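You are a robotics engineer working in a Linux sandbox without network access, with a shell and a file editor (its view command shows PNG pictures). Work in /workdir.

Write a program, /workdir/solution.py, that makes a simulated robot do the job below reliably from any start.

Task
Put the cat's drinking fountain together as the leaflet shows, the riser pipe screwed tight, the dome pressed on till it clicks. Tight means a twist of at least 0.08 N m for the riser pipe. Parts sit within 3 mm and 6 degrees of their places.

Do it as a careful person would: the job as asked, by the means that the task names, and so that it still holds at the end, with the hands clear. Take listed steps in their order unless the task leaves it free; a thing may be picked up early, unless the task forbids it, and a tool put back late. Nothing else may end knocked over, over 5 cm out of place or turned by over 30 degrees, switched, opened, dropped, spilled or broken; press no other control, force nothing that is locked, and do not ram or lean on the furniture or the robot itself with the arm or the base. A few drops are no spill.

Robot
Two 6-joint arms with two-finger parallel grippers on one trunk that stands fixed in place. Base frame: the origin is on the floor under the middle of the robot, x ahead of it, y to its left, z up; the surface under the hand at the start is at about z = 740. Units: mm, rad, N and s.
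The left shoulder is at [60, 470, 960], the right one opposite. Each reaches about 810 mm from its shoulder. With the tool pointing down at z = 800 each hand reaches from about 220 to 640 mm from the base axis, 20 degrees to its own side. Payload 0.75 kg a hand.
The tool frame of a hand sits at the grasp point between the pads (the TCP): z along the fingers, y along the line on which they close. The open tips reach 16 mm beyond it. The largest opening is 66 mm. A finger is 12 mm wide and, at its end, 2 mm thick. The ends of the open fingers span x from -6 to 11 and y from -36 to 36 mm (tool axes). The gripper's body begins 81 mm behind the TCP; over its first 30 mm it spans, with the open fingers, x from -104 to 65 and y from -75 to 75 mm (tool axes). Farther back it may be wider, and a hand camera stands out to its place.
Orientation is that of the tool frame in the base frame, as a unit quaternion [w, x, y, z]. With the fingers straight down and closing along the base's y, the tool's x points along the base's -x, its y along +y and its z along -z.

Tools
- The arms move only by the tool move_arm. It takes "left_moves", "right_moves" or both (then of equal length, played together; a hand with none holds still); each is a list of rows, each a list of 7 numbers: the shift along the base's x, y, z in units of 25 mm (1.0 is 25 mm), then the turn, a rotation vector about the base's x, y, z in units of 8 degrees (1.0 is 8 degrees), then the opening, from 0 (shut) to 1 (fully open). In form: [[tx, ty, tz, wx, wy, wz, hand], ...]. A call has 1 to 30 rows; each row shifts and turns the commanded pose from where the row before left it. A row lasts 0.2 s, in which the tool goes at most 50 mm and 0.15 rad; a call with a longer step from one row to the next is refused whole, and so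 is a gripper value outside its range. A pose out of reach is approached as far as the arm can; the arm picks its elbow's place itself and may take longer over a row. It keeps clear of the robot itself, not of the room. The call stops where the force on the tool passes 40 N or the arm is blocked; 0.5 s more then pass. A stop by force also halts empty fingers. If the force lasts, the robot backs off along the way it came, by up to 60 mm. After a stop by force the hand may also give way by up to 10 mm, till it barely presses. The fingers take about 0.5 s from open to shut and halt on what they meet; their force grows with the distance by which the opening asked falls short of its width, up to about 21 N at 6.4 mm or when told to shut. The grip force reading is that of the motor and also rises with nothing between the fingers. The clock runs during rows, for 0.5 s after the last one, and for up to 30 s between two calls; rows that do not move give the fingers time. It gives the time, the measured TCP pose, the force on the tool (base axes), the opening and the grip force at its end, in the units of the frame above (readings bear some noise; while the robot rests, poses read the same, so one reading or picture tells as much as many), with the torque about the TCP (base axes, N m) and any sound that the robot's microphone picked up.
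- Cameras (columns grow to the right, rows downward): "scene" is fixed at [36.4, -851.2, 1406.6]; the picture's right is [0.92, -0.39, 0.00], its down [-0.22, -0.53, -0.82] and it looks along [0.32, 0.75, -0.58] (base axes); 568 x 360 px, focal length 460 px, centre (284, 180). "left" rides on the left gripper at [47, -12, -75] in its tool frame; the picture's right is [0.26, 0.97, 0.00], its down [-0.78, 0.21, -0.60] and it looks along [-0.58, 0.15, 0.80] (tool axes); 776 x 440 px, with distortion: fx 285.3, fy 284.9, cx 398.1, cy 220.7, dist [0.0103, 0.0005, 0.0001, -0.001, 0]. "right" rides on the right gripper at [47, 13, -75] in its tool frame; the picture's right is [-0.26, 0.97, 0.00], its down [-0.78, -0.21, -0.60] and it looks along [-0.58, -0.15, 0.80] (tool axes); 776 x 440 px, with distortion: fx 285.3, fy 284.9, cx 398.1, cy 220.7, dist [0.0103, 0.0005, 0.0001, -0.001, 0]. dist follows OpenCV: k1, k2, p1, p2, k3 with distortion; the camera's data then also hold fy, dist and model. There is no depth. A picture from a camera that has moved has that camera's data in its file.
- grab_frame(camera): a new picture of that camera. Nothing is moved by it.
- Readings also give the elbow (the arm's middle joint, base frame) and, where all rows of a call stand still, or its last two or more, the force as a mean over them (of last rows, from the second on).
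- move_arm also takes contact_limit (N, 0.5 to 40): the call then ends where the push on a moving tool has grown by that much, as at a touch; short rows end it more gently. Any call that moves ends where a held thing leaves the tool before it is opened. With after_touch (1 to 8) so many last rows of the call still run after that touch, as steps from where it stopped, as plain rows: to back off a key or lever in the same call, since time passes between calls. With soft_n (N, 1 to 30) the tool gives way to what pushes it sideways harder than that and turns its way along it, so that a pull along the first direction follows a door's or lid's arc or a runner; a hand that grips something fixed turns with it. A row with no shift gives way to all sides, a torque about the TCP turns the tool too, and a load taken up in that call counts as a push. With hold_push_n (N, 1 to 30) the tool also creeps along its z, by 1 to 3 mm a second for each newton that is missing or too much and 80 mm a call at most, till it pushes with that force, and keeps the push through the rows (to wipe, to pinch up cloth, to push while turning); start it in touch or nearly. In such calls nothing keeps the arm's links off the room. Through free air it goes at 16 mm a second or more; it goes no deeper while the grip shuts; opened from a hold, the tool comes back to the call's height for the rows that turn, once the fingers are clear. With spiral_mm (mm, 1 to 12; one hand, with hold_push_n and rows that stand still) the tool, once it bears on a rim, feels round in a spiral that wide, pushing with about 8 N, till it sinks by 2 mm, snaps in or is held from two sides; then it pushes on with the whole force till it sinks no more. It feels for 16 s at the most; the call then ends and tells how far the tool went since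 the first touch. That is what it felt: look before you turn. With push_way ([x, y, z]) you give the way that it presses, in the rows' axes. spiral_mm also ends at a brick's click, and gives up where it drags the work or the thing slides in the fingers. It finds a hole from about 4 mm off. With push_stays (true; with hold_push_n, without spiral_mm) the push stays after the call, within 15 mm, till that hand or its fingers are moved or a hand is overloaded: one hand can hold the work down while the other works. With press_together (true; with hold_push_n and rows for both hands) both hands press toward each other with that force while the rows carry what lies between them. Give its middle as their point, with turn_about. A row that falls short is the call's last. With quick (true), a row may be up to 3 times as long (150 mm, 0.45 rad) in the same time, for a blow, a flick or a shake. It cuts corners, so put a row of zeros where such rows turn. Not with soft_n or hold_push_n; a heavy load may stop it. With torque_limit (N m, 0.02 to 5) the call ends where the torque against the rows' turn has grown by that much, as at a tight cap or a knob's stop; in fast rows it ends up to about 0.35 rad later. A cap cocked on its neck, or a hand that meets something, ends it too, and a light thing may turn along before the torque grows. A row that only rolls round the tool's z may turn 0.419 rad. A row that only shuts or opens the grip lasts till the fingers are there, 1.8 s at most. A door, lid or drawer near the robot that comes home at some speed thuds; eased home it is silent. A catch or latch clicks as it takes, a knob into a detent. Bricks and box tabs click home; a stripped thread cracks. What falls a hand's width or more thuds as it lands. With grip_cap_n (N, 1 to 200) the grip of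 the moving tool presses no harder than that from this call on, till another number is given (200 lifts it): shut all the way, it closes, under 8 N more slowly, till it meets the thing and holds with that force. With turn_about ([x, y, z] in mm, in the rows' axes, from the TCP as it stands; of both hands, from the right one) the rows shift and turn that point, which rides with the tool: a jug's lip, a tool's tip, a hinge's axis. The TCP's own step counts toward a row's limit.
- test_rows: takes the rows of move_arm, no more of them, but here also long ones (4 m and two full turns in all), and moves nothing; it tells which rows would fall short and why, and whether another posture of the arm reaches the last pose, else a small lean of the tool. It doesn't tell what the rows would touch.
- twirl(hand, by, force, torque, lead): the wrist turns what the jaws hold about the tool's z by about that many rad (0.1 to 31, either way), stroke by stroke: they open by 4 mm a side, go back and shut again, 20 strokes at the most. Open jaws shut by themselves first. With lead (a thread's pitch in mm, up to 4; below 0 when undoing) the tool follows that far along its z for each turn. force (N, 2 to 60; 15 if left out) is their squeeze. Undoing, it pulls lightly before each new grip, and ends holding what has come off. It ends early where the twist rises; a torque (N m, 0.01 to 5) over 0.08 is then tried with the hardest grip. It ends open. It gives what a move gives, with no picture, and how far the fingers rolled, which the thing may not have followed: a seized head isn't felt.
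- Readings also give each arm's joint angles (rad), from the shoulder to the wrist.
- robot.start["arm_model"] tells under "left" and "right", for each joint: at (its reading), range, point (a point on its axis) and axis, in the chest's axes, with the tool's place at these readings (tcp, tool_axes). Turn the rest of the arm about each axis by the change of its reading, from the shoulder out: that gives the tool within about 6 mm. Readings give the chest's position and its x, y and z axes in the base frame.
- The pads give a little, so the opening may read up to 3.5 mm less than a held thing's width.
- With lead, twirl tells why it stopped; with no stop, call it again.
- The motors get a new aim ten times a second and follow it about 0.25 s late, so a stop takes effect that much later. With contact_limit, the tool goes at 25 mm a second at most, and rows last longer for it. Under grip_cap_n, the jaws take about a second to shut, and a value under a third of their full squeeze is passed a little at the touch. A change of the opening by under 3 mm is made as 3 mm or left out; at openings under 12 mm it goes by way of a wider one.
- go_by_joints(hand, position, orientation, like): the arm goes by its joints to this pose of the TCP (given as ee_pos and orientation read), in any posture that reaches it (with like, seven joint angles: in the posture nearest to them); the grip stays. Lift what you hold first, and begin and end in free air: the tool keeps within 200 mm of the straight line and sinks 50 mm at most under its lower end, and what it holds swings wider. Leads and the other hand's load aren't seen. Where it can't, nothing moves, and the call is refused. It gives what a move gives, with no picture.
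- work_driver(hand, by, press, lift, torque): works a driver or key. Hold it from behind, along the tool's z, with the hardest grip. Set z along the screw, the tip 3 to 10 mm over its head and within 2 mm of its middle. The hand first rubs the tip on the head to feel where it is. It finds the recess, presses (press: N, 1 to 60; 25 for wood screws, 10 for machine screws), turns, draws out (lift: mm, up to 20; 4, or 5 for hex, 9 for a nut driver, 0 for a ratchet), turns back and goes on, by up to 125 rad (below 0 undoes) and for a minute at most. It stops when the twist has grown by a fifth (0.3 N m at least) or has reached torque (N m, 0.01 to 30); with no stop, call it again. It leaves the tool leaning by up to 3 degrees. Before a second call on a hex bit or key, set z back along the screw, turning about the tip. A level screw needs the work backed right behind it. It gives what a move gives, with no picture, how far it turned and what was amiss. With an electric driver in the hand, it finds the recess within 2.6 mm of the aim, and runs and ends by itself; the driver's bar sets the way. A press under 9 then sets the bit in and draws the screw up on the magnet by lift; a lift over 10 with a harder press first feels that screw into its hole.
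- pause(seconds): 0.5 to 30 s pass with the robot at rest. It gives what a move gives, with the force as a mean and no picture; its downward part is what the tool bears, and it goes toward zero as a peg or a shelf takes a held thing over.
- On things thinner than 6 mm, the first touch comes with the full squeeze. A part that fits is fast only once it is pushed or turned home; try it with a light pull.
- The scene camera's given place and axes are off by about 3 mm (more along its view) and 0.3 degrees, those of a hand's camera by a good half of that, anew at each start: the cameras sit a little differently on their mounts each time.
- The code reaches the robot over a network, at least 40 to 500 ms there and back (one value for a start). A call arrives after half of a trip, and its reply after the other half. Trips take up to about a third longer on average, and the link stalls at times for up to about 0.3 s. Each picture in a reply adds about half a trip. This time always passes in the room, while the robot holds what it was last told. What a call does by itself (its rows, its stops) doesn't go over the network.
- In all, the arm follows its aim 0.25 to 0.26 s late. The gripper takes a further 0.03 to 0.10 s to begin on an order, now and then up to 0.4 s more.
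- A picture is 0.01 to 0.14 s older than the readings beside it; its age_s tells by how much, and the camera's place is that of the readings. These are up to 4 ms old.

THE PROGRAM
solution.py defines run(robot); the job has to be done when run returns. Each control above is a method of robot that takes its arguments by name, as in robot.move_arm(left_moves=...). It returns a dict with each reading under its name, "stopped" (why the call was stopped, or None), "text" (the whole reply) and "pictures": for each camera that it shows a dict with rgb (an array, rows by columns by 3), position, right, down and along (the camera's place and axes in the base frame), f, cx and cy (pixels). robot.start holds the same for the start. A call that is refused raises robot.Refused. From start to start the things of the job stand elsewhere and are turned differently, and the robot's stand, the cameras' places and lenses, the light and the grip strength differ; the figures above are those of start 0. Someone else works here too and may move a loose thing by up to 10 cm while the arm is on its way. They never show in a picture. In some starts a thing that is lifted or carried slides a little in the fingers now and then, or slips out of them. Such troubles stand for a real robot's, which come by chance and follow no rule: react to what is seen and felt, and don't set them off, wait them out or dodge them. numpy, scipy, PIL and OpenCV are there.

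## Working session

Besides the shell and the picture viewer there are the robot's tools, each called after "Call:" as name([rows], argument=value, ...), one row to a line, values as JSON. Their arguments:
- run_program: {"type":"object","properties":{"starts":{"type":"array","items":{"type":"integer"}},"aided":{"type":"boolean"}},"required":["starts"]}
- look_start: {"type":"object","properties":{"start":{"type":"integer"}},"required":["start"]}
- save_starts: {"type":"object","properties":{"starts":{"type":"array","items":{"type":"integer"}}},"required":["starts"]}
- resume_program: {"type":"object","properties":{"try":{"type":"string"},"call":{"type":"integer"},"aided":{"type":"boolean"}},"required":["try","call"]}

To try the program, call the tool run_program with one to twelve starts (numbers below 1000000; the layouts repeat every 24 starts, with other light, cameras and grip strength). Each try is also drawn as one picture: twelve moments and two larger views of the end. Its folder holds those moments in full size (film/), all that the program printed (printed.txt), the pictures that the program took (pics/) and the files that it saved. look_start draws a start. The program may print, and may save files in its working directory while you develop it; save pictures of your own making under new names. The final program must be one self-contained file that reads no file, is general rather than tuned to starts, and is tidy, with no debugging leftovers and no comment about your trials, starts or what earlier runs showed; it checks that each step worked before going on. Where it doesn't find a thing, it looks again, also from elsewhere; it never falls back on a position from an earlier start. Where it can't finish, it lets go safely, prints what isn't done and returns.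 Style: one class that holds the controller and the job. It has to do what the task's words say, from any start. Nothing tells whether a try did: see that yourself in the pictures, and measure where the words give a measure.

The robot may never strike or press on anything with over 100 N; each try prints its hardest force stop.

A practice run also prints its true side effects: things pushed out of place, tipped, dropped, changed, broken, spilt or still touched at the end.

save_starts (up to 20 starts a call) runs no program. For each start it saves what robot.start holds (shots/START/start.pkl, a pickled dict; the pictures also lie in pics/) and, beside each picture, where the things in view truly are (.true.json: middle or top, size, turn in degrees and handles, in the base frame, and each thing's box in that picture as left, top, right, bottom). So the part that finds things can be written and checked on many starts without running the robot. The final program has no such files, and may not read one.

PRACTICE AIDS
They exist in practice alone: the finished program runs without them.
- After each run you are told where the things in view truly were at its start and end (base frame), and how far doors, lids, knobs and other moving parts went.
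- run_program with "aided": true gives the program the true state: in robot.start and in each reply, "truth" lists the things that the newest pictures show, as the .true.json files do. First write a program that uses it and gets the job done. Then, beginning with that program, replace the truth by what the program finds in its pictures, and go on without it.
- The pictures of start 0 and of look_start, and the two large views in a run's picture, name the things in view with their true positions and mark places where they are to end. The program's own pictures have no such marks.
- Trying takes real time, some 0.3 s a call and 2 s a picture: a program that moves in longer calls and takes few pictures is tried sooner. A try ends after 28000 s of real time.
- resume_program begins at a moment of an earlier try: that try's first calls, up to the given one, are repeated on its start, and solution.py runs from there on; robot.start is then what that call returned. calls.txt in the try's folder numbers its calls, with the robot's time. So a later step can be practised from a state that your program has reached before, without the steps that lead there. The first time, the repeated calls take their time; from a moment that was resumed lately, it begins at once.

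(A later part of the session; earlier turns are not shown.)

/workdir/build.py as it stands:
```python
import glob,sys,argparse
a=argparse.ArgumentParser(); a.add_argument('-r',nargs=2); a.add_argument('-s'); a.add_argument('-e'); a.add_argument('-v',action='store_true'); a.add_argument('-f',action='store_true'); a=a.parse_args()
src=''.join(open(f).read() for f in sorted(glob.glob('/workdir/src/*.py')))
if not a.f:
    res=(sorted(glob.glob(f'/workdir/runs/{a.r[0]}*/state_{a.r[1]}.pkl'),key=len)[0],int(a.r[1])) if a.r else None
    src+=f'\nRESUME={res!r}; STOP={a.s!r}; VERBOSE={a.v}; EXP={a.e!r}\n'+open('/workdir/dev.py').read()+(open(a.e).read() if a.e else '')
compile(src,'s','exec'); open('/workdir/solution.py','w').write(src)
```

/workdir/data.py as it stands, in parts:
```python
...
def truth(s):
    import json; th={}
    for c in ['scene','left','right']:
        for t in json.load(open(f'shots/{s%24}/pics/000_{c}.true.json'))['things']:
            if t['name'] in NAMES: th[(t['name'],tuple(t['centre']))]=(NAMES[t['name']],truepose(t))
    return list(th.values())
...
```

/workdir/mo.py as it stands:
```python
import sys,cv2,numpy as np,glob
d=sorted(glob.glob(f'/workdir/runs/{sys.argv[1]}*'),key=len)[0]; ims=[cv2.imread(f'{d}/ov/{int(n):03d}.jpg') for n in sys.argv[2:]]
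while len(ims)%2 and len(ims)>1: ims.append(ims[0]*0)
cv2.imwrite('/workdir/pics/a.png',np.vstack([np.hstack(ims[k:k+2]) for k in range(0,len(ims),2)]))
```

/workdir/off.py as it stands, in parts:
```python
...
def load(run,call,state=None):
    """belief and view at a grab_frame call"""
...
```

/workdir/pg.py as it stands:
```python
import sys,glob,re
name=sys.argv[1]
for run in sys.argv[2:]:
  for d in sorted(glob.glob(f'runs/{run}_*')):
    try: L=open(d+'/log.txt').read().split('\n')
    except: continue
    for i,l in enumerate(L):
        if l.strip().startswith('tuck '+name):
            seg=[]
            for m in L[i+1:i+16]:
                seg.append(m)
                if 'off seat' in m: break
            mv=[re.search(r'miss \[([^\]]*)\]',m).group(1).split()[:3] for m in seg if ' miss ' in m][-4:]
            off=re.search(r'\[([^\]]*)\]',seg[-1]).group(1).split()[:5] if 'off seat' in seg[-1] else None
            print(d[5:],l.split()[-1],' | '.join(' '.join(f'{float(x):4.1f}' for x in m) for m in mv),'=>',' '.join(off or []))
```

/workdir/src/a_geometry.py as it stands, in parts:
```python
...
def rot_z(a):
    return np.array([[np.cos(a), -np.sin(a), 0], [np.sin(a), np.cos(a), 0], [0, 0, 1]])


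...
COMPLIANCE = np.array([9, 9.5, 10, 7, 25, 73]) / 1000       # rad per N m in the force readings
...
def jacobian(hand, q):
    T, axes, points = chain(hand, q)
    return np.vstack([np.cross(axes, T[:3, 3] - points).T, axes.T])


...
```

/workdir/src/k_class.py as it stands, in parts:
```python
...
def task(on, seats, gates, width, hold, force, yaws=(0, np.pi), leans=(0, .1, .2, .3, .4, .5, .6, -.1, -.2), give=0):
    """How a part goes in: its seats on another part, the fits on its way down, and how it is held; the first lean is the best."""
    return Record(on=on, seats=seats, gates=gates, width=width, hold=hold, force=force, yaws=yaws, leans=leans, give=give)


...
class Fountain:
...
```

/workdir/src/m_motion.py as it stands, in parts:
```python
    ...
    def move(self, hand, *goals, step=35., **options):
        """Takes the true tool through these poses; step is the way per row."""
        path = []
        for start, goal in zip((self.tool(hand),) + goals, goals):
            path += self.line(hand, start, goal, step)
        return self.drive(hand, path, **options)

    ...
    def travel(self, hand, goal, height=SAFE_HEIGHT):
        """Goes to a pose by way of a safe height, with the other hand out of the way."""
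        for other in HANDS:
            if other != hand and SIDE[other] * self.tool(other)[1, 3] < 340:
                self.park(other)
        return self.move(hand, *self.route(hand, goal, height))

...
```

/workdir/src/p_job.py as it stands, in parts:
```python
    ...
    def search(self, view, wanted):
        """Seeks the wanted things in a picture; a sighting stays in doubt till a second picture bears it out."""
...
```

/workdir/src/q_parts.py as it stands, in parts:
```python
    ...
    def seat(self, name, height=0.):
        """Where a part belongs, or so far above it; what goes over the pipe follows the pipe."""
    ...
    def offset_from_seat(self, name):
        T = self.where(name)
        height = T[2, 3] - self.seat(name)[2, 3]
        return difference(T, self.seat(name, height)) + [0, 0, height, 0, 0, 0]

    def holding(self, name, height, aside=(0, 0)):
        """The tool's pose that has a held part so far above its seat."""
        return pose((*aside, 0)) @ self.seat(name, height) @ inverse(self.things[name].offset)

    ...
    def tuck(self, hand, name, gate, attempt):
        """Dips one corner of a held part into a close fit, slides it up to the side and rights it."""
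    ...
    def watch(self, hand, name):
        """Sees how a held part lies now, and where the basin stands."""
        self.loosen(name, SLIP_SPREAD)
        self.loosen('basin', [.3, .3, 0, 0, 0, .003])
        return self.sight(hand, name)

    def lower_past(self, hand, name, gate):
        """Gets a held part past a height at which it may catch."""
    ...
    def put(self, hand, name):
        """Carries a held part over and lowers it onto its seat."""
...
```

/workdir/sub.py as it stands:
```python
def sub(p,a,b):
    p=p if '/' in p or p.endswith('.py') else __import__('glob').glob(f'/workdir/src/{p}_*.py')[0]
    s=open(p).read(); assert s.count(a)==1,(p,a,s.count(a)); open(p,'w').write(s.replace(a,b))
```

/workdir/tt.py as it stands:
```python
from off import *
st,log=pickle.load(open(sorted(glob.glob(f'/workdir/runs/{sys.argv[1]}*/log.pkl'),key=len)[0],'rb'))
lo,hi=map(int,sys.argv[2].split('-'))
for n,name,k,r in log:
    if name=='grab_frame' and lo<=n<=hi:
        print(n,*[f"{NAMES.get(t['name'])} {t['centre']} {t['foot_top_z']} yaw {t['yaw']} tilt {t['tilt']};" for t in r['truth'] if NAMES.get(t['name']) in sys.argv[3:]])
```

```bash
cd /workdir; python - <<'E'
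from sub import sub
sub('q', "        push = 1.4 * np.sign(gate.inset) * self.seat(name)[:3, :2] @ side\n", "        push = self.level_push(hand, 1.4 * np.sign(gate.inset) * self.seat(name)[:3, :2] @ side)\n")
sub('m', "    def held_by(self, hand):\n", '''    def level_push(self, hand, push):
        """A sideways push, with as much of a downward one as keeps the soft arm from rising by it."""
        J = jacobian(hand, self.arms[hand].q)[:3]
        rise = J @ (COMPLIANCE * J[2])
        return push - [0, 0, max(0, 1.25 * rise @ push / rise[2])]

    def held_by(self, hand):
''')
E
cat > e2.py <<'E'
def experiment(s,hand,name):
    th=s.things[name]; gates=th.task.gates
    if name not in EXPS: return Fountain.put(s,hand,name)
    s.travel(hand, s.holding(name, gates[0].height + 20)); s.watch(hand,name)
    k=[i for i,g in enumerate(gates) if g.inset][0]; gate=gates[k]
    for g in gates[:k]: s.lower_past(hand,name,g)
    for attempt in (0,1,0,1,0,1):
        s.tuck(hand,name,gate,attempt); s.move(hand, s.holding(name, max(gate.past - 6, -3)), step=3, free=False); s.watch(hand,name)
        m=s.offset_from_seat(name)
        s.move(hand, s.holding(name, gate.height+7), step=3, free=False); s.watch(hand,name)
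    raise SystemExit
EXPS=('filter 2','saucer')
E
python build.py -r 043_start85 311 -e e2.py; grep -n "311" runs/043_start85/calls.txt | head -3
```

```text
158:158 311.0 s move_arm
311:311 594.7 s grab_frame
```

Call:
resume_program(try="043_start85", call=311, aided=true)

```text
start 85: the program ran to its end; ended at 689 s after 58 calls; force stops 0; side effects: cf filter0 is still touched; picture: runs/044_start85/film.png
truly, at the start (base frame, mm): fountain basin middle [595.0, 98.0, 771.0], turned -97.0 degrees; water pump middle [535.0, 274.0, 764.0], turned -82.0 degrees; foam block middle [350.0, 322.0, 755.0], turned 117.0 degrees; foam block middle [467.0, 257.0, 759.0], turned -84.0 degrees; filter deck middle [653.0, 357.0, 752.0], turned -90.0 degrees; carbon filter middle [502.0, 450.0, 751.0], turned -93.0 degrees; carbon filter middle [502.0, 373.0, 751.0], turned -87.0 degrees; drinking dish middle [650.0, -223.0, 757.0], turned -90.0 degrees; spacer middle [533.0, -253.0, 755.0], turned -90.0 degrees; cascade saucer middle [498.0, -151.0, 753.0], turned -90.0 degrees; riser pipe middle [473.0, -245.0, 791.0], turned -90.0 degrees; bubbler dome middle [495.0, -315.0, 755.0], turned -90.0 degrees; filter tray middle [585.0, 357.0, 745.0], turned -90.0 degrees; dish tray middle [585.0, -223.0, 749.0], turned -90.0 degrees
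truly, at the end (base frame, mm): fountain basin middle [312.0, 11.0, 771.0], turned -98.0 degrees; filter deck middle [313.0, 11.0, 795.0], turned -98.0 degrees; carbon filter middle [306.0, -44.0, 802.0], turned -98.0 degrees; carbon filter middle [320.0, 65.0, 796.0], turned 82.0 degrees; drinking dish middle [650.0, -223.0, 757.0], turned -90.0 degrees; spacer middle [533.0, -253.0, 755.0], turned -90.0 degrees; cascade saucer middle [498.0, -151.0, 753.0], turned -90.0 degrees; riser pipe middle [313.0, 11.0, 826.0], turned 115.0 degrees; bubbler dome middle [495.0, -315.0, 755.0], turned -90.0 degrees; dish tray middle [585.0, -223.0, 749.0], turned -90.0 degrees
done up to ['filter 1']
```

```bash
cd /workdir; OMP_NUM_THREADS=1 python pg.py filter 044 | cut -c1-140; OMP_NUM_THREADS=1 python tt.py 044_start85 311-467 filter deck | cut -c1-260
```

```text
044_start85 0  0.4  2.6  0.6 | -2.6 -1.1  1.4 | -2.5 -1.2  2.3 | -0.9 -1.5  5.1 => -0.9 -1.7 2.5 -0.7 -0.7
044_start85 1  0.8  0.6  0.3 |  1.2  0.0 -0.1 |  1.2 -2.1  1.7 |  0.6 -1.5  4.5 => 0.4 -1.5 1.7 -0.5 -0.5
044_start85 0  0.9  0.1  0.5 | -2.0 -1.6  0.2 | -2.0 -1.9  2.2 | -1.2 -2.5  4.8 => -1.4 -2.5 2. -0.7 0.1
044_start85 1  0.0  1.9  0.2 |  1.4 -0.4  0.2 |  1.0 -1.5  2.0 |  0.7 -1.5  4.5 => 0. -1.9 1.8 -0.5 -0.5
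044_start85 0  0.5  0.3  0.6 | -1.4 -1.9  0.8 | -2.3 -2.0  2.2 | -1.4 -2.6  4.8 => -1.5 -2.4 2. -0.2 0.5
044_start85 1  1.0  0.9  0.2 |  1.3 -0.0 -0.2 |  1.2 -2.8  1.7 |  0.8 -2.7  4.5 => 0.3 -2.3 1.6 -0.6 -0.5
313 deck [313.0, 11.0, 790.0] [782.0, 799.0] yaw -98.0 tilt 0; filter [309.0, -44.0, 819.0] [811.0, 828.0] yaw -98.0 tilt 1; filter [321.0, 65.0, 794.0] [786.0, 802.0] yaw 81.0 tilt 0;
316 deck [313.0, 11.0, 790.0] [782.0, 799.0] yaw -98.0 tilt 0; filter [311.0, -42.0, 809.0] [796.0, 822.0] yaw -98.0 tilt 8; filter [321.0, 65.0, 794.0] [786.0, 802.0] yaw 81.0 tilt 0;
321 deck [313.0, 10.0, 790.0] [782.0, 799.0] yaw -98.0 tilt 0; filter [305.0, -45.0, 795.0] [787.0, 803.0] yaw -98.0 tilt 1; filter [321.0, 64.0, 794.0] [786.0, 802.0] yaw 82.0 tilt 0;
323 deck [313.0, 12.0, 795.0] [782.0, 807.0] yaw -98.0 tilt 2; filter [305.0, -42.0, 802.0] [794.0, 809.0] yaw -98.0 tilt 1; filter [321.0, 67.0, 796.0] [787.0, 805.0] yaw 82.0 tilt 2;
325 deck [312.0, 12.0, 790.0] [782.0, 799.0] yaw -98.0 tilt 0; filter [303.0, -39.0, 809.0] [796.0, 822.0] yaw -98.0 tilt 8; filter [320.0, 66.0, 794.0] [786.0, 802.0] yaw 82.0 tilt 0;
330 deck [313.0, 11.0, 790.0] [782.0, 799.0] yaw -98.0 tilt 0; filter [307.0, -44.0, 794.0] [786.0, 802.0] yaw -98.0 tilt 1; filter [321.0, 65.0, 794.0] [786.0, 802.0] yaw 82.0 tilt 0;
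332 deck [313.0, 13.0, 796.0] [782.0, 810.0] yaw -98.0 tilt 3; filter [306.0, -41.0, 804.0] [796.0, 812.0] yaw -97.0 tilt 0; filter [320.0, 67.0, 796.0] [787.0, 805.0] yaw 82.0 tilt 3;
335 deck [313.0, 12.0, 790.0] [782.0, 799.0] yaw -98.0 tilt 0; filter [310.0, -40.0, 808.0] [794.0, 821.0] yaw -97.0 tilt 8; filter [320.0, 66.0, 794.0] [786.0, 802.0] yaw 82.0 tilt 0;
340 deck [313.0, 10.0, 790.0] [782.0, 799.0] yaw -98.0 tilt 0; filter [305.0, -45.0, 794.0] [787.0, 802.0] yaw -98.0 tilt 0; filter [320.0, 64.0, 794.0] [786.0, 802.0] yaw 82.0 tilt 0;
342 deck [313.0, 13.0, 796.0] [782.0, 810.0] yaw -98.0 tilt 3; filter [305.0, -42.0, 803.0] [796.0, 811.0] yaw -98.0 tilt 0; filter [321.0, 67.0, 796.0] [787.0, 805.0] yaw 82.0 tilt 3;
344 deck [312.0, 12.0, 790.0] [782.0, 799.0] yaw -98.0 tilt 0; filter [303.0, -38.0, 808.0] [795.0, 821.0] yaw -98.0 tilt 8; filter [320.0, 66.0, 794.0] [786.0, 802.0] yaw 82.0 tilt 0;
349 deck [313.0, 11.0, 790.0] [782.0, 799.0] yaw -97.0 tilt 0; filter [307.0, -44.0, 794.0] [786.0, 802.0] yaw -98.0 tilt 1; filter [321.0, 65.0, 794.0] [786.0, 802.0] yaw 82.0 tilt 0;
351 deck [313.0, 13.0, 795.0] [782.0, 808.0] yaw -97.0 tilt 3; filter [307.0, -43.0, 802.0] [794.0, 809.0] yaw -97.0 tilt 1; filter [320.0, 67.0, 796.0] [787.0, 804.0] yaw 82.0 tilt 3;
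353 deck [313.0, 12.0, 790.0] [782.0, 799.0] yaw -97.0 tilt 0; filter [311.0, -39.0, 808.0] [795.0, 822.0] yaw -97.0 tilt 8; filter [320.0, 66.0, 794.0] [786.0, 802.0] yaw 82.0 tilt 0;
358 deck [313.0, 10.0, 790.0] [782.0, 799.0] yaw -98.0 tilt 0; filter [305.0, -45.0, 794.0] [787.0, 802.0] yaw -98.0 tilt 0; filter [320.0, 64.0, 794.0] [786.0, 802.0] yaw 82.0 tilt 0;
360 deck [313.0, 13.0, 794.0] [782.0, 807.0] yaw -98.0 tilt 2; filter [305.0, -42.0, 801.0] [793.0, 809.0] yaw -97.0 tilt 0; filter [320.0, 67.0, 796.0] [787.0, 804.0] yaw 82.0 tilt 2;
362 deck [312.0, 12.0, 790.0] [782.0, 799.0] yaw -98.0 tilt 0; filter [303.0, -38.0, 809.0] [796.0, 822.0] yaw -97.0 tilt 8; filter [320.0, 66.0, 794.0] [786.0, 802.0] yaw 82.0 tilt 0;
367 deck [314.0, 10.0, 790.0] [782.0, 799.0] yaw -98.0 tilt 0; filter [307.0, -45.0, 794.0] [786.0, 803.0] yaw -98.0 tilt 1; filter [321.0, 64.0, 794.0] [786.0, 802.0] yaw 82.0 tilt 0;
369 deck [313.0, 11.0, 795.0] [782.0, 809.0] yaw -98.0 tilt 3; filter [306.0, -44.0, 802.0] [795.0, 810.0] yaw -98.0 tilt 0; filter [320.0, 65.0, 796.0] [787.0, 805.0] yaw 82.0 tilt 3;
```

```bash
cd /workdir; cat > hc.py <<'E'
from off import *
import re
rows=[]
for run in sys.argv[1:]:
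  for d in sorted(glob.glob(f'/workdir/runs/{run}_*')):
    try: st,log=pickle.load(open(d+'/log.pkl','rb'))
    except: continue
    L=open(d+'/log.txt').read().split('\n'); truth={n:r.get('truth') for n,name,k,r in log if name=='grab_frame'}
    for i,l in enumerate(L):
        if l.strip().startswith('tuck filter'):
            seg=[]
            for m in L[i+1:i+20]:
                seg.append(m)
                if 'off seat' in m: break
            if 'off seat' not in seg[-1]: continue
            n=int(re.search(r'\[(\d+)\]',seg[-2]).group(1)); off=np.array(re.search(r'\[([^\]]*)\]',seg[-1]).group(1).split(),float)
            at=[m for m in seg if ' miss ' in m]; xy=np.array(re.search(r'at \[([^\]]*)\]',at[-1]).group(1).split(),float)
            t=min([t for t in truth[n] if t['name']=='carbon filter'],key=lambda t:np.hypot(*(np.array(t['centre'][:2])-xy[:2])))
            w=rot_z(-np.radians(t['yaw']))@np.radians(off[3:])
            rows.append((round(off[2]+abs(w[1])*22.5+abs(w[0])*45,1),off[2],t['centre'][2],t['tilt'],t['foot_top_z'],round(np.hypot(*off[:2]),1),d.split('/')[-1]))
for r in sorted(rows)[len(rows)//2:]: print(*r)
E
OMP_NUM_THREADS=1 python hc.py 037 038 039 043 044
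```

```text
1.4 1.0 795.0 1 [787.0, 803.0] 0.9 038_start49
1.4 1.1 794.0 0 [787.0, 802.0] 1.4 038_start57
1.5 0.8 794.0 1 [786.0, 803.0] 0.1 043_start76
1.5 0.9 794.0 1 [786.0, 802.0] 1.2 038_start54
1.5 1.0 794.0 1 [786.0, 802.0] 2.1 039_start59
1.5 1.1 795.0 0 [787.0, 802.0] 2.5 039_start68
1.5 1.4 795.0 0 [788.0, 803.0] 0.9 037_start40
1.6 0.7 794.0 1 [786.0, 802.0] 2.3 037_start41
1.6 0.8 794.0 1 [786.0, 802.0] 2.0 038_start38
1.6 0.8 794.0 1 [786.0, 803.0] 0.9 043_start78
1.6 0.8 794.0 1 [786.0, 803.0] 1.0 037_start46
1.6 0.9 794.0 1 [786.0, 803.0] 0.9 039_start67
1.6 1.0 795.0 1 [787.0, 803.0] 0.1 043_start84
1.6 1.1 794.0 1 [786.0, 802.0] 2.7 038_start50
1.6 1.3 794.0 1 [786.0, 802.0] 2.0 039_start66
1.7 0.7 794.0 1 [786.0, 803.0] 1.7 039_start70
1.7 0.9 794.0 1 [786.0, 803.0] 1.6 038_start55
1.7 1.0 794.0 1 [786.0, 802.0] 0.6 039_start69
1.9 1.0 794.0 1 [786.0, 803.0] 2.0 043_start74
1.9 1.1 794.0 1 [786.0, 803.0] 0.1 039_start63
1.9 1.3 794.0 1 [786.0, 802.0] 1.3 039_start64
1.9 1.3 794.0 1 [786.0, 802.0] 1.4 037_start58
1.9 1.5 794.0 1 [787.0, 802.0] 1.3 043_start75
2.0 0.8 795.0 1 [786.0, 803.0] 1.9 039_start65
2.0 1.1 795.0 1 [786.0, 803.0] 1.4 043_start77
2.0 1.3 794.0 1 [786.0, 803.0] 1.2 038_start51
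2.0 1.6 794.0 1 [786.0, 803.0] 2.2 038_start53
2.1 1.0 794.0 1 [786.0, 803.0] 0.4 039_start59
2.1 1.3 794.0 1 [786.0, 803.0] 1.9 037_start37
2.1 1.4 794.0 1 [786.0, 803.0] 1.7 039_start61
2.1 1.7 794.0 0 [787.0, 802.0] 1.2 043_start85
2.3 1.6 794.0 1 [786.0, 803.0] 2.3 044_start85
2.3 1.7 794.0 1 [786.0, 802.0] 1.6 044_start85
2.3 2.0 794.0 0 [787.0, 802.0] 2.9 044_start85
2.4 1.5 795.0 1 [786.0, 803.0] 2.1 037_start38
2.4 1.7 794.0 1 [786.0, 803.0] 2.5 038_start48
2.4 1.8 794.0 1 [786.0, 802.0] 1.9 044_start85
2.5 1.4 794.0 1 [786.0, 803.0] 2.1 037_start46
2.5 2.0 794.0 0 [787.0, 802.0] 2.8 044_start85
2.6 1.9 795.0 1 [787.0, 803.0] 1.5 037_start44
2.8 2.5 796.0 0 [788.0, 803.0] 1.1 037_start44
2.9 2.0 795.0 1 [787.0, 804.0] 1.4 039_start60
3.0 2.5 795.0 1 [787.0, 803.0] 2.1 043_start85
3.2 2.4 795.0 1 [787.0, 804.0] 2.2 038_start53
3.4 2.5 795.0 1 [787.0, 803.0] 1.9 044_start85
4.0 2.5 795.0 2 [786.0, 804.0] 2.1 043_start85
4.1 2.6 795.0 2 [786.0, 804.0] 2.0 043_start85
4.6 2.5 796.0 3 [786.0, 805.0] 2.0 039_start61
5.0 2.9 796.0 3 [786.0, 805.0] 1.4 043_start85
5.3 4.9 798.0 0 [791.0, 806.0] 8.4 043_start77
5.6 3.2 796.0 3 [786.0, 806.0] 2.3 043_start85
5.6 3.3 796.0 3 [786.0, 805.0] 1.9 043_start85
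5.6 4.7 799.0 1 [790.0, 807.0] 7.0 037_start42
5.7 3.2 796.0 3 [786.0, 806.0] 4.5 043_start85
5.7 5.2 799.0 1 [790.0, 807.0] 6.1 043_start77
6.2 3.8 796.0 3 [786.0, 806.0] 2.6 043_start85
6.4 6.0 798.0 1 [791.0, 806.0] 5.8 043_start85
6.5 6.1 799.0 1 [791.0, 806.0] 6.7 043_start85
6.6 5.7 799.0 1 [790.0, 807.0] 6.7 043_start85
6.6 6.0 799.0 1 [790.0, 807.0] 5.9 038_start53
6.9 6.0 799.0 1 [790.0, 807.0] 7.6 043_start85
```

```bash
cd /workdir; python - <<'E'
from sub import sub
sub('q', '''            miss = self.offset_from_seat(name)
            if miss[2] + max(0, np.linalg.norm(miss[:2]) - 3) < gate.past:
''', '''            miss = self.offset_from_seat(name)
            highest_edge = miss[2] + np.abs(miss[3:] @ self.seat(name)[:3, :2]) @ gate.corner[::-1]
            if highest_edge + max(0, np.linalg.norm(miss[:2]) - 3) < gate.past:
''')
sub('k', "past=max(height - 3.5, 2.2)", "past=max(height - 3.5, 3.6)")
sub('k', "past=height - depth, inset=0,", "past=height - depth, corner=np.zeros(2), inset=0,")
E
sed -n '/=== dish at/,/=== spacer/p' runs/043_start83/log.txt | grep -v " at \[" | cut -c1-170 | head -70; OMP_NUM_THREADS=1 python tt.py 043_start83 325-388 dish pipe | cut -c1-200
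```

```text
=== dish at call 316, t 612.2
   plan dish right cost 26 lean 0.0 seat [ 0.  0. 56.] 3.14 room 41.6 9.3
   [319] right saw basin:104/0.97 deck:170/0.76 saucer:57/0.81 filter 1:148/1.00 filter 2:67/0.97 pipe:43/0.95 S 14 cam [0.3 0.  0.3 0.2 0.1 0.1]
   plan dish right cost 26 lean 0.0 seat [ 0.  0. 56.] 3.14 room 41.6 9.5
   [321] right saw dish:385/0.80 S 29 cam [ 0.2 -0.1 -2.6 -0.1  0.   0.1]
   [323] right saw dish:322/0.86 S 8 cam [ 0.   0.  -0.7 -0.   0.   0. ]
   [326] right grip 0 gap 28.4 25.3
   [329] right saw dish:261/0.84 S 1 cam [-0.  0. -0. -0.  0.  0.]
      truth filter 1 [342.0, 40.0, 794.0] [786.0, 801.0] 50.0 0 err [3.2 0.8 0.4] 0.3
      truth filter 2 [271.0, -45.0, 794.0] [786.0, 801.0] -130.0 0 err [ 2.9 -0.5  0.5] 0.2
      truth dish [592.0, -276.0, 795.0] [780.0, 811.0] -90.0 1 err [3.6 0.7 4.6] 0.3
=== put dish at call 329, t 639.5
   [331] right saw saucer:36/0.94 S 0 cam [ 0.  -0.  -0.2  0.   0.  -0. ]
   [331] NOT SEEN dish
   [333] right saw saucer:37/0.97 S 1 cam [ 0.  -0.  -0.2  0.   0.   0. ]
   [333] NOT SEEN dish
      dish off seat [ 1.9  1.2 82.6  0.4 -0.1 -0. ]
   [335] right saw saucer:36/0.94 S 1 cam [ 0.2 -0.  -0.   0.  -0.   0. ]
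   [335] NOT SEEN dish
      dish off seat [ 0.8  0.6 78.4  0.3 -0.  -0. ]
   [337] right saw saucer:29/0.97 S 1 cam [-0.1 -0.2 -0.  -0.   0.  -0. ]
   [337] NOT SEEN dish
      dish off seat [ 0.9  0.2 62.7  0.1  0.  -0.1]
    tuck dish 61.5 0
   [341] right saw saucer:18/1.00 S 0 cam [-0.1 -0.  -0.1  0.   0.  -0. ]
   [341] NOT SEEN dish
   [346] right saw saucer:28/0.82 S 0 cam [ 0.1  0.  -0.1  0.   0.   0. ]
   [346] NOT SEEN dish
      dish off seat [ 0.5 -0.3 51.1  0.1 -0.2 -0. ]
   [348] NOT SEEN dish
      dish off seat [ 0.4  0.5 11.5  0.3 -0.  -0.2]
   [350] right saw dish:205/0.54 S 27 cam [ 0.1 -0.  -0.  -0.  -0.  -0. ]
      dish off seat [-2.3  1.   7.6  3.   2.   0.6]
   [353] right saw saucer:16/1.00 S 0 cam [-0.1  0.  -0.1  0.   0.  -0. ]
   [353] right saw dish:209/0.48 S 20 cam [ 0.   0.   0.1  0.  -0.   0. ]
      dish off seat [-2.1 -0.3 10.5 -1.   1.7 -0.9]
   [355] right saw dish:204/0.56 S 17 cam [ 0.  0.  0.  0. -0.  0.]
      dish off seat [-1.7  1.  10.7 -1.   1.1 -1.1]
   [357] right saw dish:198/0.58 S 5 cam [-0.  0.  0.  0. -0.  0.]
      dish off seat [-1.   0.9 11.  -1.   0.9 -0.5]
   [359] right saw dish:191/0.55 S 3 cam [ 0.  0.  0.  0. -0.  0.]
      dish off seat [-0.9 -0.  11.  -0.9  0.7 -0.4]
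   [361] right saw dish:162/0.66 S 8 cam [-0.  0.  0.  0.  0.  0.]
      dish off seat [ 1.   0.6  8.7 -1.6  0.5 -0.3]
   [364] right saw dish:182/0.65 S 1 cam [-0.  0.  0.  0.  0.  0.]
      dish off seat [-0.7 -0.3 11.6  0.2 -0.4 -0.1]
   [366] right saw dish:157/0.64 S 5 cam [-0.  0.  0.  0.  0.  0.]
      dish off seat [ 0.4 -0.8  7.2 -1.6  0.4 -0.1]
   [369] right saw dish:157/0.65 S 2 cam [-0.  0.  0.  0.  0.  0.]
      dish off seat [ 0.9  0.7 10.3 -0.6 -0.2  0.2]
   [371] right saw dish:155/0.64 S 4 cam [-0.  0. -0.  0.  0.  0.]
      dish off seat [ 2.1  1.4  7.5 -1.2 -0.4  0.2]
   [374] right saw dish:159/0.65 S 1 cam [ 0. -0.  0.  0.  0. -0.]
      dish off seat [ 1.5 -0.6 10.3 -0.1 -0.4  0. ]
   [376] right saw dish:159/0.70 S 0 cam [-0.  0.  0.  0.  0.  0.]
      dish off seat [ 2.8 -1.1  5.1 -1.4 -0.5  1. ]
   [379] right saw dish:162/0.73 S 2 cam [ 0.  0. -0. -0. -0. -0.]
      dish off seat [-0.2  1.2 11.4  0.2  0.4 -0.3]
   [381] right saw dish:149/0.71 S 3 cam [-0. -0.  0. -0. -0. -0.]
      dish off seat [ 1.7  0.8  2.5  0.4 -0.2 -0.6]
   [383] right grip 36.4 gap 36.2 0.1
   [386] right saw dish:343/0.75 saucer:17/0.94 pipe:46/0.91 S 6 cam [ 0.2  0.4  0.1  0.1 -0.   0. ]
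      dish off seat [ 0.4  0.8  1.5  0.4  0.9 -0.3]
   [388] right saw dish:347/0.77 saucer:29/0.93 pipe:35/0.97 S 10 cam [-0.1 -0.   0.1  0.   0.  -0. ]
      dish off seat [ 1.4  1.3 -0.8  0.4 -0.4 -0.1]
      truth filter 2 [272.0, -43.0, 794.0] [786.0, 801.0] -130.0 0 err [ 1.8 -2.6  0.5] 0.2
      truth dish [307.0, 0.0, 809.0] [796.0, 822.0] -130.0 0 err [ 3.3  0.1 -0.3] 0.3
      truth spacer [483.0, -303.0, 755.0] [744.0, 766.0] -90.0 0 err [3.8 0.1 0.2] -86.5
=== spacer at call 388, t 735.0
329 dish [592.0, -276.0, 795.0] [780.0, 811.0] yaw -90.0 tilt 1; pipe [306.0, -2.0, 826.0] [778.0, 873.0] yaw 156.0 tilt 0;
331 dish [307.0, -2.0, 894.0] [880.0, 909.0] yaw -130.0 tilt 1; pipe [306.0, -2.0, 826.0] [778.0, 873.0] yaw 156.0 tilt 0;
333 dish [308.0, -1.0, 884.0] [870.0, 899.0] yaw -130.0 tilt 1; pipe [306.0, -2.0, 826.0] [778.0, 873.0] yaw 156.0 tilt 0;
335 dish [307.0, -1.0, 880.0] [866.0, 895.0] yaw -130.0 tilt 1; pipe [306.0, -2.0, 826.0] [778.0, 873.0] yaw 156.0 tilt 0;
337 dish [307.0, -2.0, 865.0] [851.0, 879.0] yaw -130.0 tilt 1; pipe [306.0, -2.0, 826.0] [778.0, 873.0] yaw 156.0 tilt 0;
341 dish [305.0, -5.0, 867.0] [839.0, 894.0] yaw -130.0 tilt 7; pipe [305.0, -3.0, 826.0] [778.0, 874.0] yaw 156.0 tilt 1;
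346 dish [306.0, -2.0, 853.0] [839.0, 867.0] yaw -130.0 tilt 1; pipe [306.0, -1.0, 826.0] [778.0, 873.0] yaw 156.0 tilt 0;
348 dish [306.0, -1.0, 813.0] [799.0, 828.0] yaw -130.0 tilt 1; pipe [306.0, -1.0, 826.0] [778.0, 873.0] yaw 156.0 tilt 0;
350 dish [306.0, -1.0, 809.0] [796.0, 822.0] yaw -130.0 tilt 0; pipe [306.0, -1.0, 826.0] [778.0, 873.0] yaw 156.0 tilt 0;
353 dish [307.0, -2.0, 812.0] [796.0, 829.0] yaw -130.0 tilt 3; pipe [307.0, -2.0, 826.0] [778.0, 873.0] yaw 156.0 tilt 0;
355 dish [307.0, 0.0, 813.0] [796.0, 830.0] yaw -129.0 tilt 3; pipe [307.0, 0.0, 826.0] [778.0, 874.0] yaw 156.0 tilt 1;
357 dish [308.0, 0.0, 813.0] [796.0, 831.0] yaw -128.0 tilt 3; pipe [308.0, 0.0, 826.0] [779.0, 874.0] yaw 156.0 tilt 2;
359 dish [309.0, -1.0, 814.0] [796.0, 832.0] yaw -128.0 tilt 3; pipe [309.0, -1.0, 826.0] [779.0, 874.0] yaw 156.0 tilt 2;
361 dish [309.0, 0.0, 813.0] [796.0, 830.0] yaw -128.0 tilt 3; pipe [309.0, 0.0, 827.0] [779.0, 874.0] yaw 156.0 tilt 2;
364 dish [308.0, -1.0, 816.0] [797.0, 836.0] yaw -128.0 tilt 3; pipe [307.0, -1.0, 826.0] [778.0, 873.0] yaw 156.0 tilt 0;
366 dish [308.0, -1.0, 812.0] [796.0, 828.0] yaw -128.0 tilt 2; pipe [308.0, -1.0, 826.0] [778.0, 873.0] yaw 156.0 tilt 1;
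369 dish [309.0, 0.0, 816.0] [799.0, 833.0] yaw -128.0 tilt 2; pipe [308.0, 0.0, 826.0] [778.0, 874.0] yaw 156.0 tilt 1;
371 dish [309.0, 1.0, 813.0] [796.0, 831.0] yaw -128.0 tilt 2; pipe [309.0, 1.0, 827.0] [779.0, 874.0] yaw 156.0 tilt 2;
374 dish [309.0, -1.0, 817.0] [800.0, 834.0] yaw -128.0 tilt 2; pipe [309.0, -1.0, 826.0] [779.0, 874.0] yaw 156.0 tilt 2;
376 dish [309.0, -1.0, 812.0] [796.0, 829.0] yaw -128.0 tilt 2; pipe [308.0, -1.0, 826.0] [778.0, 874.0] yaw 156.0 tilt 1;
379 dish [306.0, 1.0, 819.0] [805.0, 832.0] yaw -130.0 tilt 0; pipe [307.0, 0.0, 826.0] [778.0, 874.0] yaw 156.0 tilt 1;
381 dish [308.0, 0.0, 810.0] [796.0, 825.0] yaw -130.0 tilt 1; pipe [307.0, 0.0, 826.0] [778.0, 873.0] yaw 156.0 tilt 0;
386 dish [307.0, 0.0, 809.0] [796.0, 822.0] yaw -130.0 tilt 0; pipe [307.0, 0.0, 826.0] [778.0, 873.0] yaw 156.0 tilt 0;
388 dish [307.0, 0.0, 809.0] [796.0, 822.0] yaw -130.0 tilt 0; pipe [307.0, 0.0, 826.0] [778.0, 873.0] yaw 156.0 tilt 0;
```

```bash
cd /workdir; sed -n '/=== put deck at call 249/,/=== filter 1/p' runs/043_start76/log.txt | cut -c1-170 | head -90;  OMP_NUM_THREADS=1 python tt.py 043_start76 249-316 deck pipe | cut -c1-200
```

```text
=== put deck at call 249, t 505.4
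   [250] left at [342.7  -9.5 915.8] miss [ 1.4  1.3 -1.4  0.1  0.  -0. ] gap 29.3 F [1.0, -1.3, 1.9] t 512.1 
   [251] left saw deck:306/0.83 S 0 cam [-0.  0. -0.  0.  0. -0.]
   [252] left at [342.5  -9.9 901.8] miss [ 1.3  0.7 -0.4  0.2  0.   0.1] gap 29.3 F [0.9, -0.3, 1.2] t 514.4 
   [253] left saw deck:306/0.83 S 0 cam [-0.  0. -0.  0.  0. -0.]
      deck off seat [ 1.7  1.  95.4  0.2  0.  -0. ]
   [254] left at [341.1 -10.  901.2] miss [-0.1  0.7 -1.1  0.2  0.3 -0.1] gap 29.3 F [5.6, -6.5, -1.9] t 516.4 
   [255] left saw deck:306/0.82 saucer:18/0.78 S 0 cam [ 0.1  0.   0.1 -0.  -0.   0. ]
      deck off seat [ 0.5  1.  95.1  0.2  0.2 -0.1]
   [256] left at [342.5 -10.4 888.2] miss [ 1.4  0.3 -0.5  0.3  0.  -0.1] gap 29.3 F [0.8, -1.3, 1.4] t 519.1 
   [257] left saw deck:306/0.82 S 0 cam [ 0. -0. -0. -0. -0.  0.]
      deck off seat [ 1.6  0.5 82.1  0.3  0.  -0.1]
    tuck deck 80 0
   [258] left at [339.   -6.5 891.8] miss [ 0.5  0.5 -1.2  0.2  0.1 -0.2] gap 29.3 F [6.0, -8.6, -2.6] t 521.7 
   [259] left saw deck:306/0.82 S 0 cam [-0.  0.  0.  0.  0.  0.]
   [260] left at [338.6  -7.1 883.9] miss [ 0.1 -0.2 -0.7  0.1  0.1 -0.3] gap 29.3 F [1.2, 0.1, 1.2] t 524.0 
   [261] left at [341.3 -10.4 885.8] miss [ 1.8 -2.2  1.3 -0.6 -0.4  0. ] gap 29.3 F [-2.8, 4.4, -1.7] t 525.5 
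   [262] left at [343.4 -12.7 886.8] miss [ 2.2 -2.1  3.5 -1.1 -0.4 -0.2] gap 29.3 F [-6.8, 9.9, -0.6] t 527.5 
   [263] left at [340.9 -10.2 876.6] miss [-0.2  0.5 -1.1 -0.   0.1  0. ] gap 29.3 F [0.6, -2.2, 0.7] t 529.6 
   [264] left saw deck:287/0.82 S 0 cam [ 0. -0.  0. -0.  0.  0.]
      deck off seat [-0.2  0.5 70.1  0.1  0.   0. ]
   [265] left at [341.5 -10.7 831.7] miss [ 0.5  0.2  0.4  0.1 -0.1  0. ] gap 29.3 F [1.4, -2.0, 1.8] t 532.9 
   [266] left saw deck:249/0.78 S 1 cam [-0. -0. -0.  0. -0.  0.]
      deck off seat [ 0.6  0.1 25.5 -0.3  0.2 -0. ]
   [267] left at [340.8 -10.6 816.5] miss [-0.1  0.4 -1.2 -0.1  0.2 -0.4] gap 29.3 F [-0.5, 1.0, 1.6] t 535.7 
   [268] left saw basin:25/0.96 deck:242/0.83 S 2 cam [ 0.3  0.   0.2 -0.  -0.   0. ]
      deck off seat [ 1.2  0.5 10.5 -0.   0.1 -0.2]
   [269] left at [341.5 -11.6 806.6] miss [ 1.4 -0.6  3.4 -0.3  0.1  0.2] gap 29.3 F [0.6, 1.4, 7.6] t 538.2 
   [270] left grip 37 gap 37.2 0.1
   [271] left at [339.8 -12.  852.4] miss [-0.1 -1.3  1.  -0.1  0.2 -0.3] gap 37.2 F [0.6, 0.8, -2.8] t 542.2 
   [272] left at [339.2 -12.6 878.7] miss [-0.6 -0.6  1.2 -0.2  0.2 -0.3] gap 66.1 F [-0.3, 0.0, -4.6] t 543.7 
   [273] left saw basin:95/0.96 deck:334/0.97 pipe:75/0.93 S 10 cam [-0.2 -0.   0.5 -0.   0.  -0. ]
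      deck off seat [-0.7 -0.2  0.7  0.2  0.2 -1. ]
   [274] left at [338.5 -12.5 920.4] miss [-0.5  0.1  1.  -0.   0.  -0.3] gap 66.1 F [0.8, 1.1, -3.5] t 545.9 
   [275] left saw basin:107/0.96 deck:233/1.00 saucer:54/0.87 pipe:52/0.96 S 1 cam [ 0.  -0.   0.2  0.  -0.   0. ]
      deck off seat [-0.9 -0.3  0.9  0.5  0.  -1. ]
   plan deck right cost 19 lean 0.0 seat [ 0.  0. 42.] 0.0 room 10.6 9.1
   [276] left at [288.8 400.3 990.4] miss [-1.1  0.2  1.  -0.  -1.1 -0.3] gap 66.1 F [4.3, -1.6, 2.0] t 552.3 
   [277] right at [344.   -9.  904.5] miss [ 1.  -1.2  1.5  0.1 -0.2 -0.2] gap 66.1 F [0.8, 1.0, 2.8] t 556.6 
   [278] right saw basin:117/0.94 deck:402/0.97 filter 1:100/0.98 filter 2:71/0.96 pipe:45/0.93 S 3 cam [ 0.2 -0.1  0.5 -0.1  0.  -0. ]
   plan deck right cost 19 lean 0.0 seat [ 0.  0. 42.] 0.0 room 11.0 9.3
   [279] right at [341.7 -10.3 852.2] miss [-0.5 -1.1  1.3 -0.  -0.  -0.1] gap 66.1 F [0.8, 1.1, 2.3] t 560.8 
   [280] right saw basin:111/0.87 deck:352/0.89 filter 1:100/0.97 pipe:78/0.91 S 3 cam [-0.3 -0.3  0.1 -0.   0.   0. ]
   [281] right at [341.1 -10.7 817.4] miss [-1.1 -1.5 -2.4 -0.3  0.2 -0. ] gap 46.0 F [-0.5, -1.6, 1.3] t 563.3 
   [282] right saw basin:66/0.79 deck:282/0.77 filter 1:39/1.00 pipe:126/0.84 S 3 cam [ 0.1  0.1 -0.2  0.   0.   0. ]
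   [283] right at [341.4 -10.  804. ] miss [-0.9 -0.8 -1.7 -0.3  0.3 -0. ] gap 46.0 F [-2.0, -4.7, 2.0] t 565.5 
   [284] right at [343.5  -7.2 807.4] miss [ 1.2  1.9  1.6  0.5 -0.4  0.1] gap 46.0 F [5.7, 9.1, -3.0] t 566.9 
   [285] right at [342.7  -8.5 806.4] miss [ 0.4  0.7  0.5  0.3 -0.2 -0. ] gap 46.0 F [0.7, 1.8, 0.9] t 568.4 
   [286] right grip 0 gap 28.1 27.8
   [287] right at [341.5 -10.3 829.3] miss [-1.  -1.5 -1.9  0.   0.1 -0.1] gap 28.1 F [1.8, 2.4, -5.5] t 571.9 
   [288] right at [340.6 -11.8 857.4] miss [-1.  -1.4 -1.8 -0.   0.   0. ] gap 28.1 F [1.1, 2.7, -4.8] t 573.8 
   [289] right saw deck:283/0.74 S 3 cam [-0.  0.  0. -0.  0. -0.]
      truth foam 2 [374.0, -18.0, 761.0] [746.0, 776.0] 170.0 0 err [ 2.5 -1.1 -0.1] 0.3
      truth pipe [338.0, -14.0, 827.0] [779.0, 874.0] 147.0 2 err [ 3.8  2.1 -0.1] 83.3
      truth deck [337.0, -14.0, 842.0] [833.0, 851.0] 170.0 0 err [ 2.6 -1.4  0.6] 0.3
=== put deck at call 289, t 573.8
   [290] right at [341.2  -7.2 916.6] miss [-1.5  0.6  0.1  0.4 -0.1 -0.2] gap 28.1 F [0.0, 0.7, 1.3] t 577.1 
   [291] right saw deck:314/0.76 filter 2:64/0.95 S 6 cam [ 0. -0. -0. -0.  0.  0.]
   [292] right at [346.1 -10.  900.4] miss [ 2.9 -1.7 -0.9  0.1  0.2 -0.5] gap 28.1 F [0.4, 1.1, 1.9] t 579.4 
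   [293] right saw deck:313/0.76 filter 2:60/0.98 S 1 cam [ 0. -0. -0. -0. -0. -0.]
      deck off seat [ 2.7 -1.5 94.9  0.   0.1 -0.5]
   [294] right at [343.3 -10.7 899.9] miss [ 0.1 -2.2 -1.4 -0.6  0.2 -0.2] gap 28.1 F [2.5, 5.2, -2.7] t 581.3 
   [295] right saw deck:313/0.75 filter 2:63/0.95 S 0 cam [ 0.  0.  0. -0. -0. -0.]
      deck off seat [-0.  -2.7 94.6 -0.6  0.2 -0.1]
   [296] right at [344.3  -8.6 899.6] miss [ 1.  -0.2 -1.7  0.  -0.1 -0.1] gap 28.1 F [5.2, 5.8, -2.1] t 583.1 
   [297] right saw deck:313/0.77 filter 2:63/0.98 S 0 cam [ 0.  0.  0.  0. -0.  0.]
      deck off seat [ 0.8 -0.3 94.4  0.  -0.1 -0.1]
   [298] right at [343.8  -9.2 887.1] miss [ 0.5 -0.7 -0.7 -0.1 -0.1 -0.1] gap 28.1 F [-1.6, -0.7, 0.7] t 585.6 
   [299] right saw deck:313/0.76 filter 2:65/0.97 pipe:26/0.92 S 1 cam [ 0.1 -0.   0.1 -0.   0.   0. ]
      deck off seat [ 1.  -1.  81.9 -0.1 -0.1 -0.1]
    tuck deck 80 0
   [300] right at [341.1 -11.9 892. ] miss [ 1.6 -1.  -0.5 -0.3 -0.1 -0.3] gap 28.1 F [5.5, 10.1, -2.6] t 588.1 
   [301] right at [339.8 -11.3 891.3] miss [ 0.4 -0.4 -1.2  0.1  0.2 -0.3] gap 28.1 F [5.4, 8.7, -1.8] t 589.6 
   [302] right saw deck:313/0.76 filter 2:55/0.91 S 0 cam [-0.  0. -0. -0.  0.  0.]
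   [303] right at [339.7 -11.4 884.1] miss [ 0.2 -0.5  0.   0.1 -0.1  0. ] gap 28.1 F [0.3, 0.3, 2.9] t 592.0 
   [304] right at [341.1  -9.2 884.4] miss [ 0.3  0.8  0.3  0.2 -0.2 -0. ] gap 28.1 F [-5.3, -8.9, -1.8] t 593.5 
   [305] right at [344.2  -7.5 882.2] miss [ 1.1  0.9 -0.1  0.6 -0.6 -0.1] gap 28.1 F [-6.8, -8.7, -1.5] t 595.5 
   [306] right at [343.8  -7.5 879. ] miss [ 0.7  0.9  2.2  0.5 -0.4 -0.1] gap 28.1 F [-0.7, -2.4, 0.4] t 597.2 
   [307] right saw deck:314/0.77 filter 2:67/0.96 S 0 cam [-0.  -0.  -0.1 -0.   0.   0. ]
      deck off seat [ 0.5  0.9 73.5  0.4 -0.3  0. ]
   [308] right at [342.4  -9.6 827.3] miss [-0.7 -1.3 -3.  -0.2  0.   0. ] gap 28.1 F [-3.4, -6.1, -0.6] t 600.7 
   [309] right saw basin:25/0.68 deck:246/0.78 S 0 cam [ 0.  0. -0.  0. -0. -0.]
      deck off seat [-0.8 -1.1 21.8 -0.1  0.   0. ]
   [310] right at [342.5  -8.5 815.7] miss [-0.6 -0.2 -1.1 -0.2  0.1  0. ] gap 28.1 F [-1.4, -2.7, 0.8] t 603.2 
   [311] right saw basin:58/0.90 deck:233/0.76 S 1 cam [-0.1  0.   0.2  0.   0.  -0. ]
      deck off seat [-0.8 -0.3 10.7 -0.2  0.1  0.1]
   [312] right at [343.3  -7.7 805.9] miss [-0.2  0.7  3.5  0.1 -0.1  0. ] gap 28.1 F [-1.3, -2.1, 7.2] t 605.7 
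   [313] right grip 37 gap 37.2 0.1
   [314] right at [343.4  -8.7 848.3] miss [-0.4 -1.3  0.1 -0.1 -0.1  0. ] gap 37.2 F [0.8, 0.1, -2.9] t 609.1 
   [315] right at [343.4  -9.7 872.1] miss [-0.  -1.  -1.2 -0.2  0.  -0. ] gap 66.1 F [0.7, 0.7, -3.9] t 610.6 
249 deck [653.0, 206.0, 800.0] [791.0, 809.0] yaw -91.0 tilt 0; pipe [340.0, -12.0, 826.0] [778.0, 873.0] yaw 146.0 tilt 0;
251 deck [343.0, -9.0, 900.0] [891.0, 910.0] yaw 170.0 tilt 0; pipe [340.0, -12.0, 826.0] [778.0, 873.0] yaw 146.0 tilt 0;
253 deck [342.0, -10.0, 886.0] [876.0, 896.0] yaw 170.0 tilt 1; pipe [340.0, -12.0, 826.0] [778.0, 873.0] yaw 146.0 tilt 0;
255 deck [340.0, -10.0, 885.0] [876.0, 895.0] yaw 170.0 tilt 0; pipe [340.0, -12.0, 826.0] [778.0, 873.0] yaw 146.0 tilt 0;
257 deck [341.0, -11.0, 872.0] [863.0, 882.0] yaw 170.0 tilt 1; pipe [340.0, -12.0, 826.0] [778.0, 873.0] yaw 146.0 tilt 0;
259 deck [338.0, -8.0, 876.0] [854.0, 898.0] yaw 170.0 tilt 7; pipe [340.0, -12.0, 826.0] [778.0, 873.0] yaw 146.0 tilt 0;
264 deck [339.0, -11.0, 860.0] [851.0, 870.0] yaw 170.0 tilt 0; pipe [340.0, -11.0, 826.0] [778.0, 873.0] yaw 146.0 tilt 0;
266 deck [340.0, -11.0, 816.0] [806.0, 826.0] yaw 170.0 tilt 1; pipe [340.0, -12.0, 826.0] [778.0, 873.0] yaw 146.0 tilt 0;
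268 deck [339.0, -11.0, 801.0] [791.0, 810.0] yaw 170.0 tilt 1; pipe [340.0, -11.0, 826.0] [778.0, 873.0] yaw 146.0 tilt 0;
273 deck [339.0, -11.0, 790.0] [782.0, 799.0] yaw 169.0 tilt 0; pipe [340.0, -11.0, 826.0] [778.0, 873.0] yaw 146.0 tilt 0;
275 deck [339.0, -11.0, 790.0] [782.0, 799.0] yaw 169.0 tilt 0; pipe [340.0, -11.0, 826.0] [778.0, 873.0] yaw 146.0 tilt 0;
278 deck [339.0, -11.0, 790.0] [782.0, 799.0] yaw 169.0 tilt 0; pipe [340.0, -11.0, 826.0] [778.0, 873.0] yaw 146.0 tilt 0;
280 deck [339.0, -11.0, 790.0] [782.0, 799.0] yaw 169.0 tilt 0; pipe [340.0, -11.0, 826.0] [778.0, 873.0] yaw 146.0 tilt 0;
282 deck [339.0, -11.0, 790.0] [782.0, 799.0] yaw 169.0 tilt 0; pipe [340.0, -11.0, 826.0] [778.0, 873.0] yaw 146.0 tilt 0;
289 deck [337.0, -14.0, 842.0] [833.0, 851.0] yaw 170.0 tilt 0; pipe [338.0, -14.0, 827.0] [779.0, 874.0] yaw 147.0 tilt 2;
291 deck [338.0, -10.0, 901.0] [891.0, 910.0] yaw 169.0 tilt 1; pipe [339.0, -11.0, 826.0] [778.0, 873.0] yaw 147.0 tilt 0;
293 deck [343.0, -13.0, 885.0] [876.0, 894.0] yaw 169.0 tilt 0; pipe [339.0, -11.0, 826.0] [778.0, 873.0] yaw 147.0 tilt 0;
295 deck [340.0, -14.0, 884.0] [875.0, 894.0] yaw 170.0 tilt 1; pipe [339.0, -11.0, 826.0] [778.0, 873.0] yaw 147.0 tilt 0;
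297 deck [341.0, -12.0, 884.0] [875.0, 893.0] yaw 170.0 tilt 0; pipe [339.0, -11.0, 826.0] [778.0, 873.0] yaw 147.0 tilt 0;
299 deck [341.0, -12.0, 871.0] [862.0, 881.0] yaw 170.0 tilt 0; pipe [339.0, -11.0, 826.0] [778.0, 873.0] yaw 147.0 tilt 0;
302 deck [338.0, -13.0, 876.0] [853.0, 898.0] yaw 169.0 tilt 7; pipe [339.0, -11.0, 826.0] [778.0, 873.0] yaw 147.0 tilt 0;
307 deck [340.0, -10.0, 863.0] [854.0, 873.0] yaw 170.0 tilt 1; pipe [340.0, -11.0, 826.0] [778.0, 873.0] yaw 147.0 tilt 0;
309 deck [339.0, -12.0, 812.0] [803.0, 821.0] yaw 170.0 tilt 0; pipe [339.0, -12.0, 826.0] [778.0, 873.0] yaw 147.0 tilt 1;
311 deck [339.0, -12.0, 801.0] [792.0, 810.0] yaw 170.0 tilt 0; pipe [340.0, -11.0, 826.0] [778.0, 873.0] yaw 147.0 tilt 0;
316 deck [340.0, -11.0, 790.0] [782.0, 799.0] yaw 170.0 tilt 0; pipe [340.0, -11.0, 826.0] [778.0, 873.0] yaw 147.0 tilt 0;
```

```bash
cd /workdir; OMP_NUM_THREADS=1 python mo.py 043_start83 321 323 329 331 337 350; OMP_NUM_THREADS=1 python tt.py 043_start83 316-332 dish | cut -c1-200; sed -n '/=== dish at/,/\[333\]/p' runs/043_start83/log.txt | grep " at \[" | cut -c1-170
```

```text
316 dish [600.0, -273.0, 757.0] [744.0, 770.0] yaw -90.0 tilt 0;
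319 dish [600.0, -273.0, 757.0] [744.0, 770.0] yaw -90.0 tilt 0;
321 dish [600.0, -273.0, 757.0] [744.0, 770.0] yaw -90.0 tilt 0;
323 dish [600.0, -273.0, 757.0] [744.0, 770.0] yaw -90.0 tilt 0;
329 dish [592.0, -276.0, 795.0] [780.0, 811.0] yaw -90.0 tilt 1;
331 dish [307.0, -2.0, 894.0] [880.0, 909.0] yaw -130.0 tilt 1;
   [317] left at [291.4 398.  992.3] miss [ 1.5 -1.8  2.6 -0.6 -0.8 -0.5] gap 66.0 F [1.4, -0.3, -2.9] t 617.7 
   [318] right at [313.5   2.6 906.4] miss [ 2.   1.7  3.4  0.6 -0.4 -0.6] gap 65.6 F [1.1, 0.5, 1.2] t 622.0 
   [320] right at [ 605.2 -269.9  820.8] miss [ 2.3 -0.4  2.6 -0.1 -0.3 -0.7] gap 65.6 F [-11.6, -4.4, 1.9] t 629.0 
   [322] right at [ 605.7 -267.2  790.6] miss [ 1.8  1.5  2.7  0.1 -0.5 -0.3] gap 45.6 F [-1.2, -0.9, 2.0] t 631.2 
   [324] right at [ 605.3 -267.6  777.5] miss [ 1.3  1.2  3.6  0.3 -0.7 -0.3] gap 45.6 F [0.6, 0.6, 1.9] t 633.3 
   [325] right at [ 602.9 -268.1  773.1] miss [-1.1  0.7 -0.8  0.   0.1  0.1] gap 45.6 F [-11.8, -4.4, 2.0] t 634.7 
   [327] right at [ 601.3 -268.6  791.7] miss [-2.1 -0.3 -6.9 -0.2  0.5  0. ] gap 28.4 F [4.8, 1.5, -6.2] t 637.7 
   [328] right at [ 596.  -270.4  812. ] miss [-3.2 -1.1 -9.7 -0.4  1.   0. ] gap 28.4 F [1.1, 0.2, -5.8] t 639.5 
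   [330] right at [313.    1.1 915.9] miss [ 1.1 -1.3 -1.6 -0.3  0.3  0. ] gap 28.4 F [1.1, 2.0, 0.0] t 645.4 
   [332] right at [313.5   3.2 905.9] miss [ 1.7  0.9  4.6  0.4 -0.2  0. ] gap 28.4 F [0.3, -0.1, 0.2] t 648.5 
```

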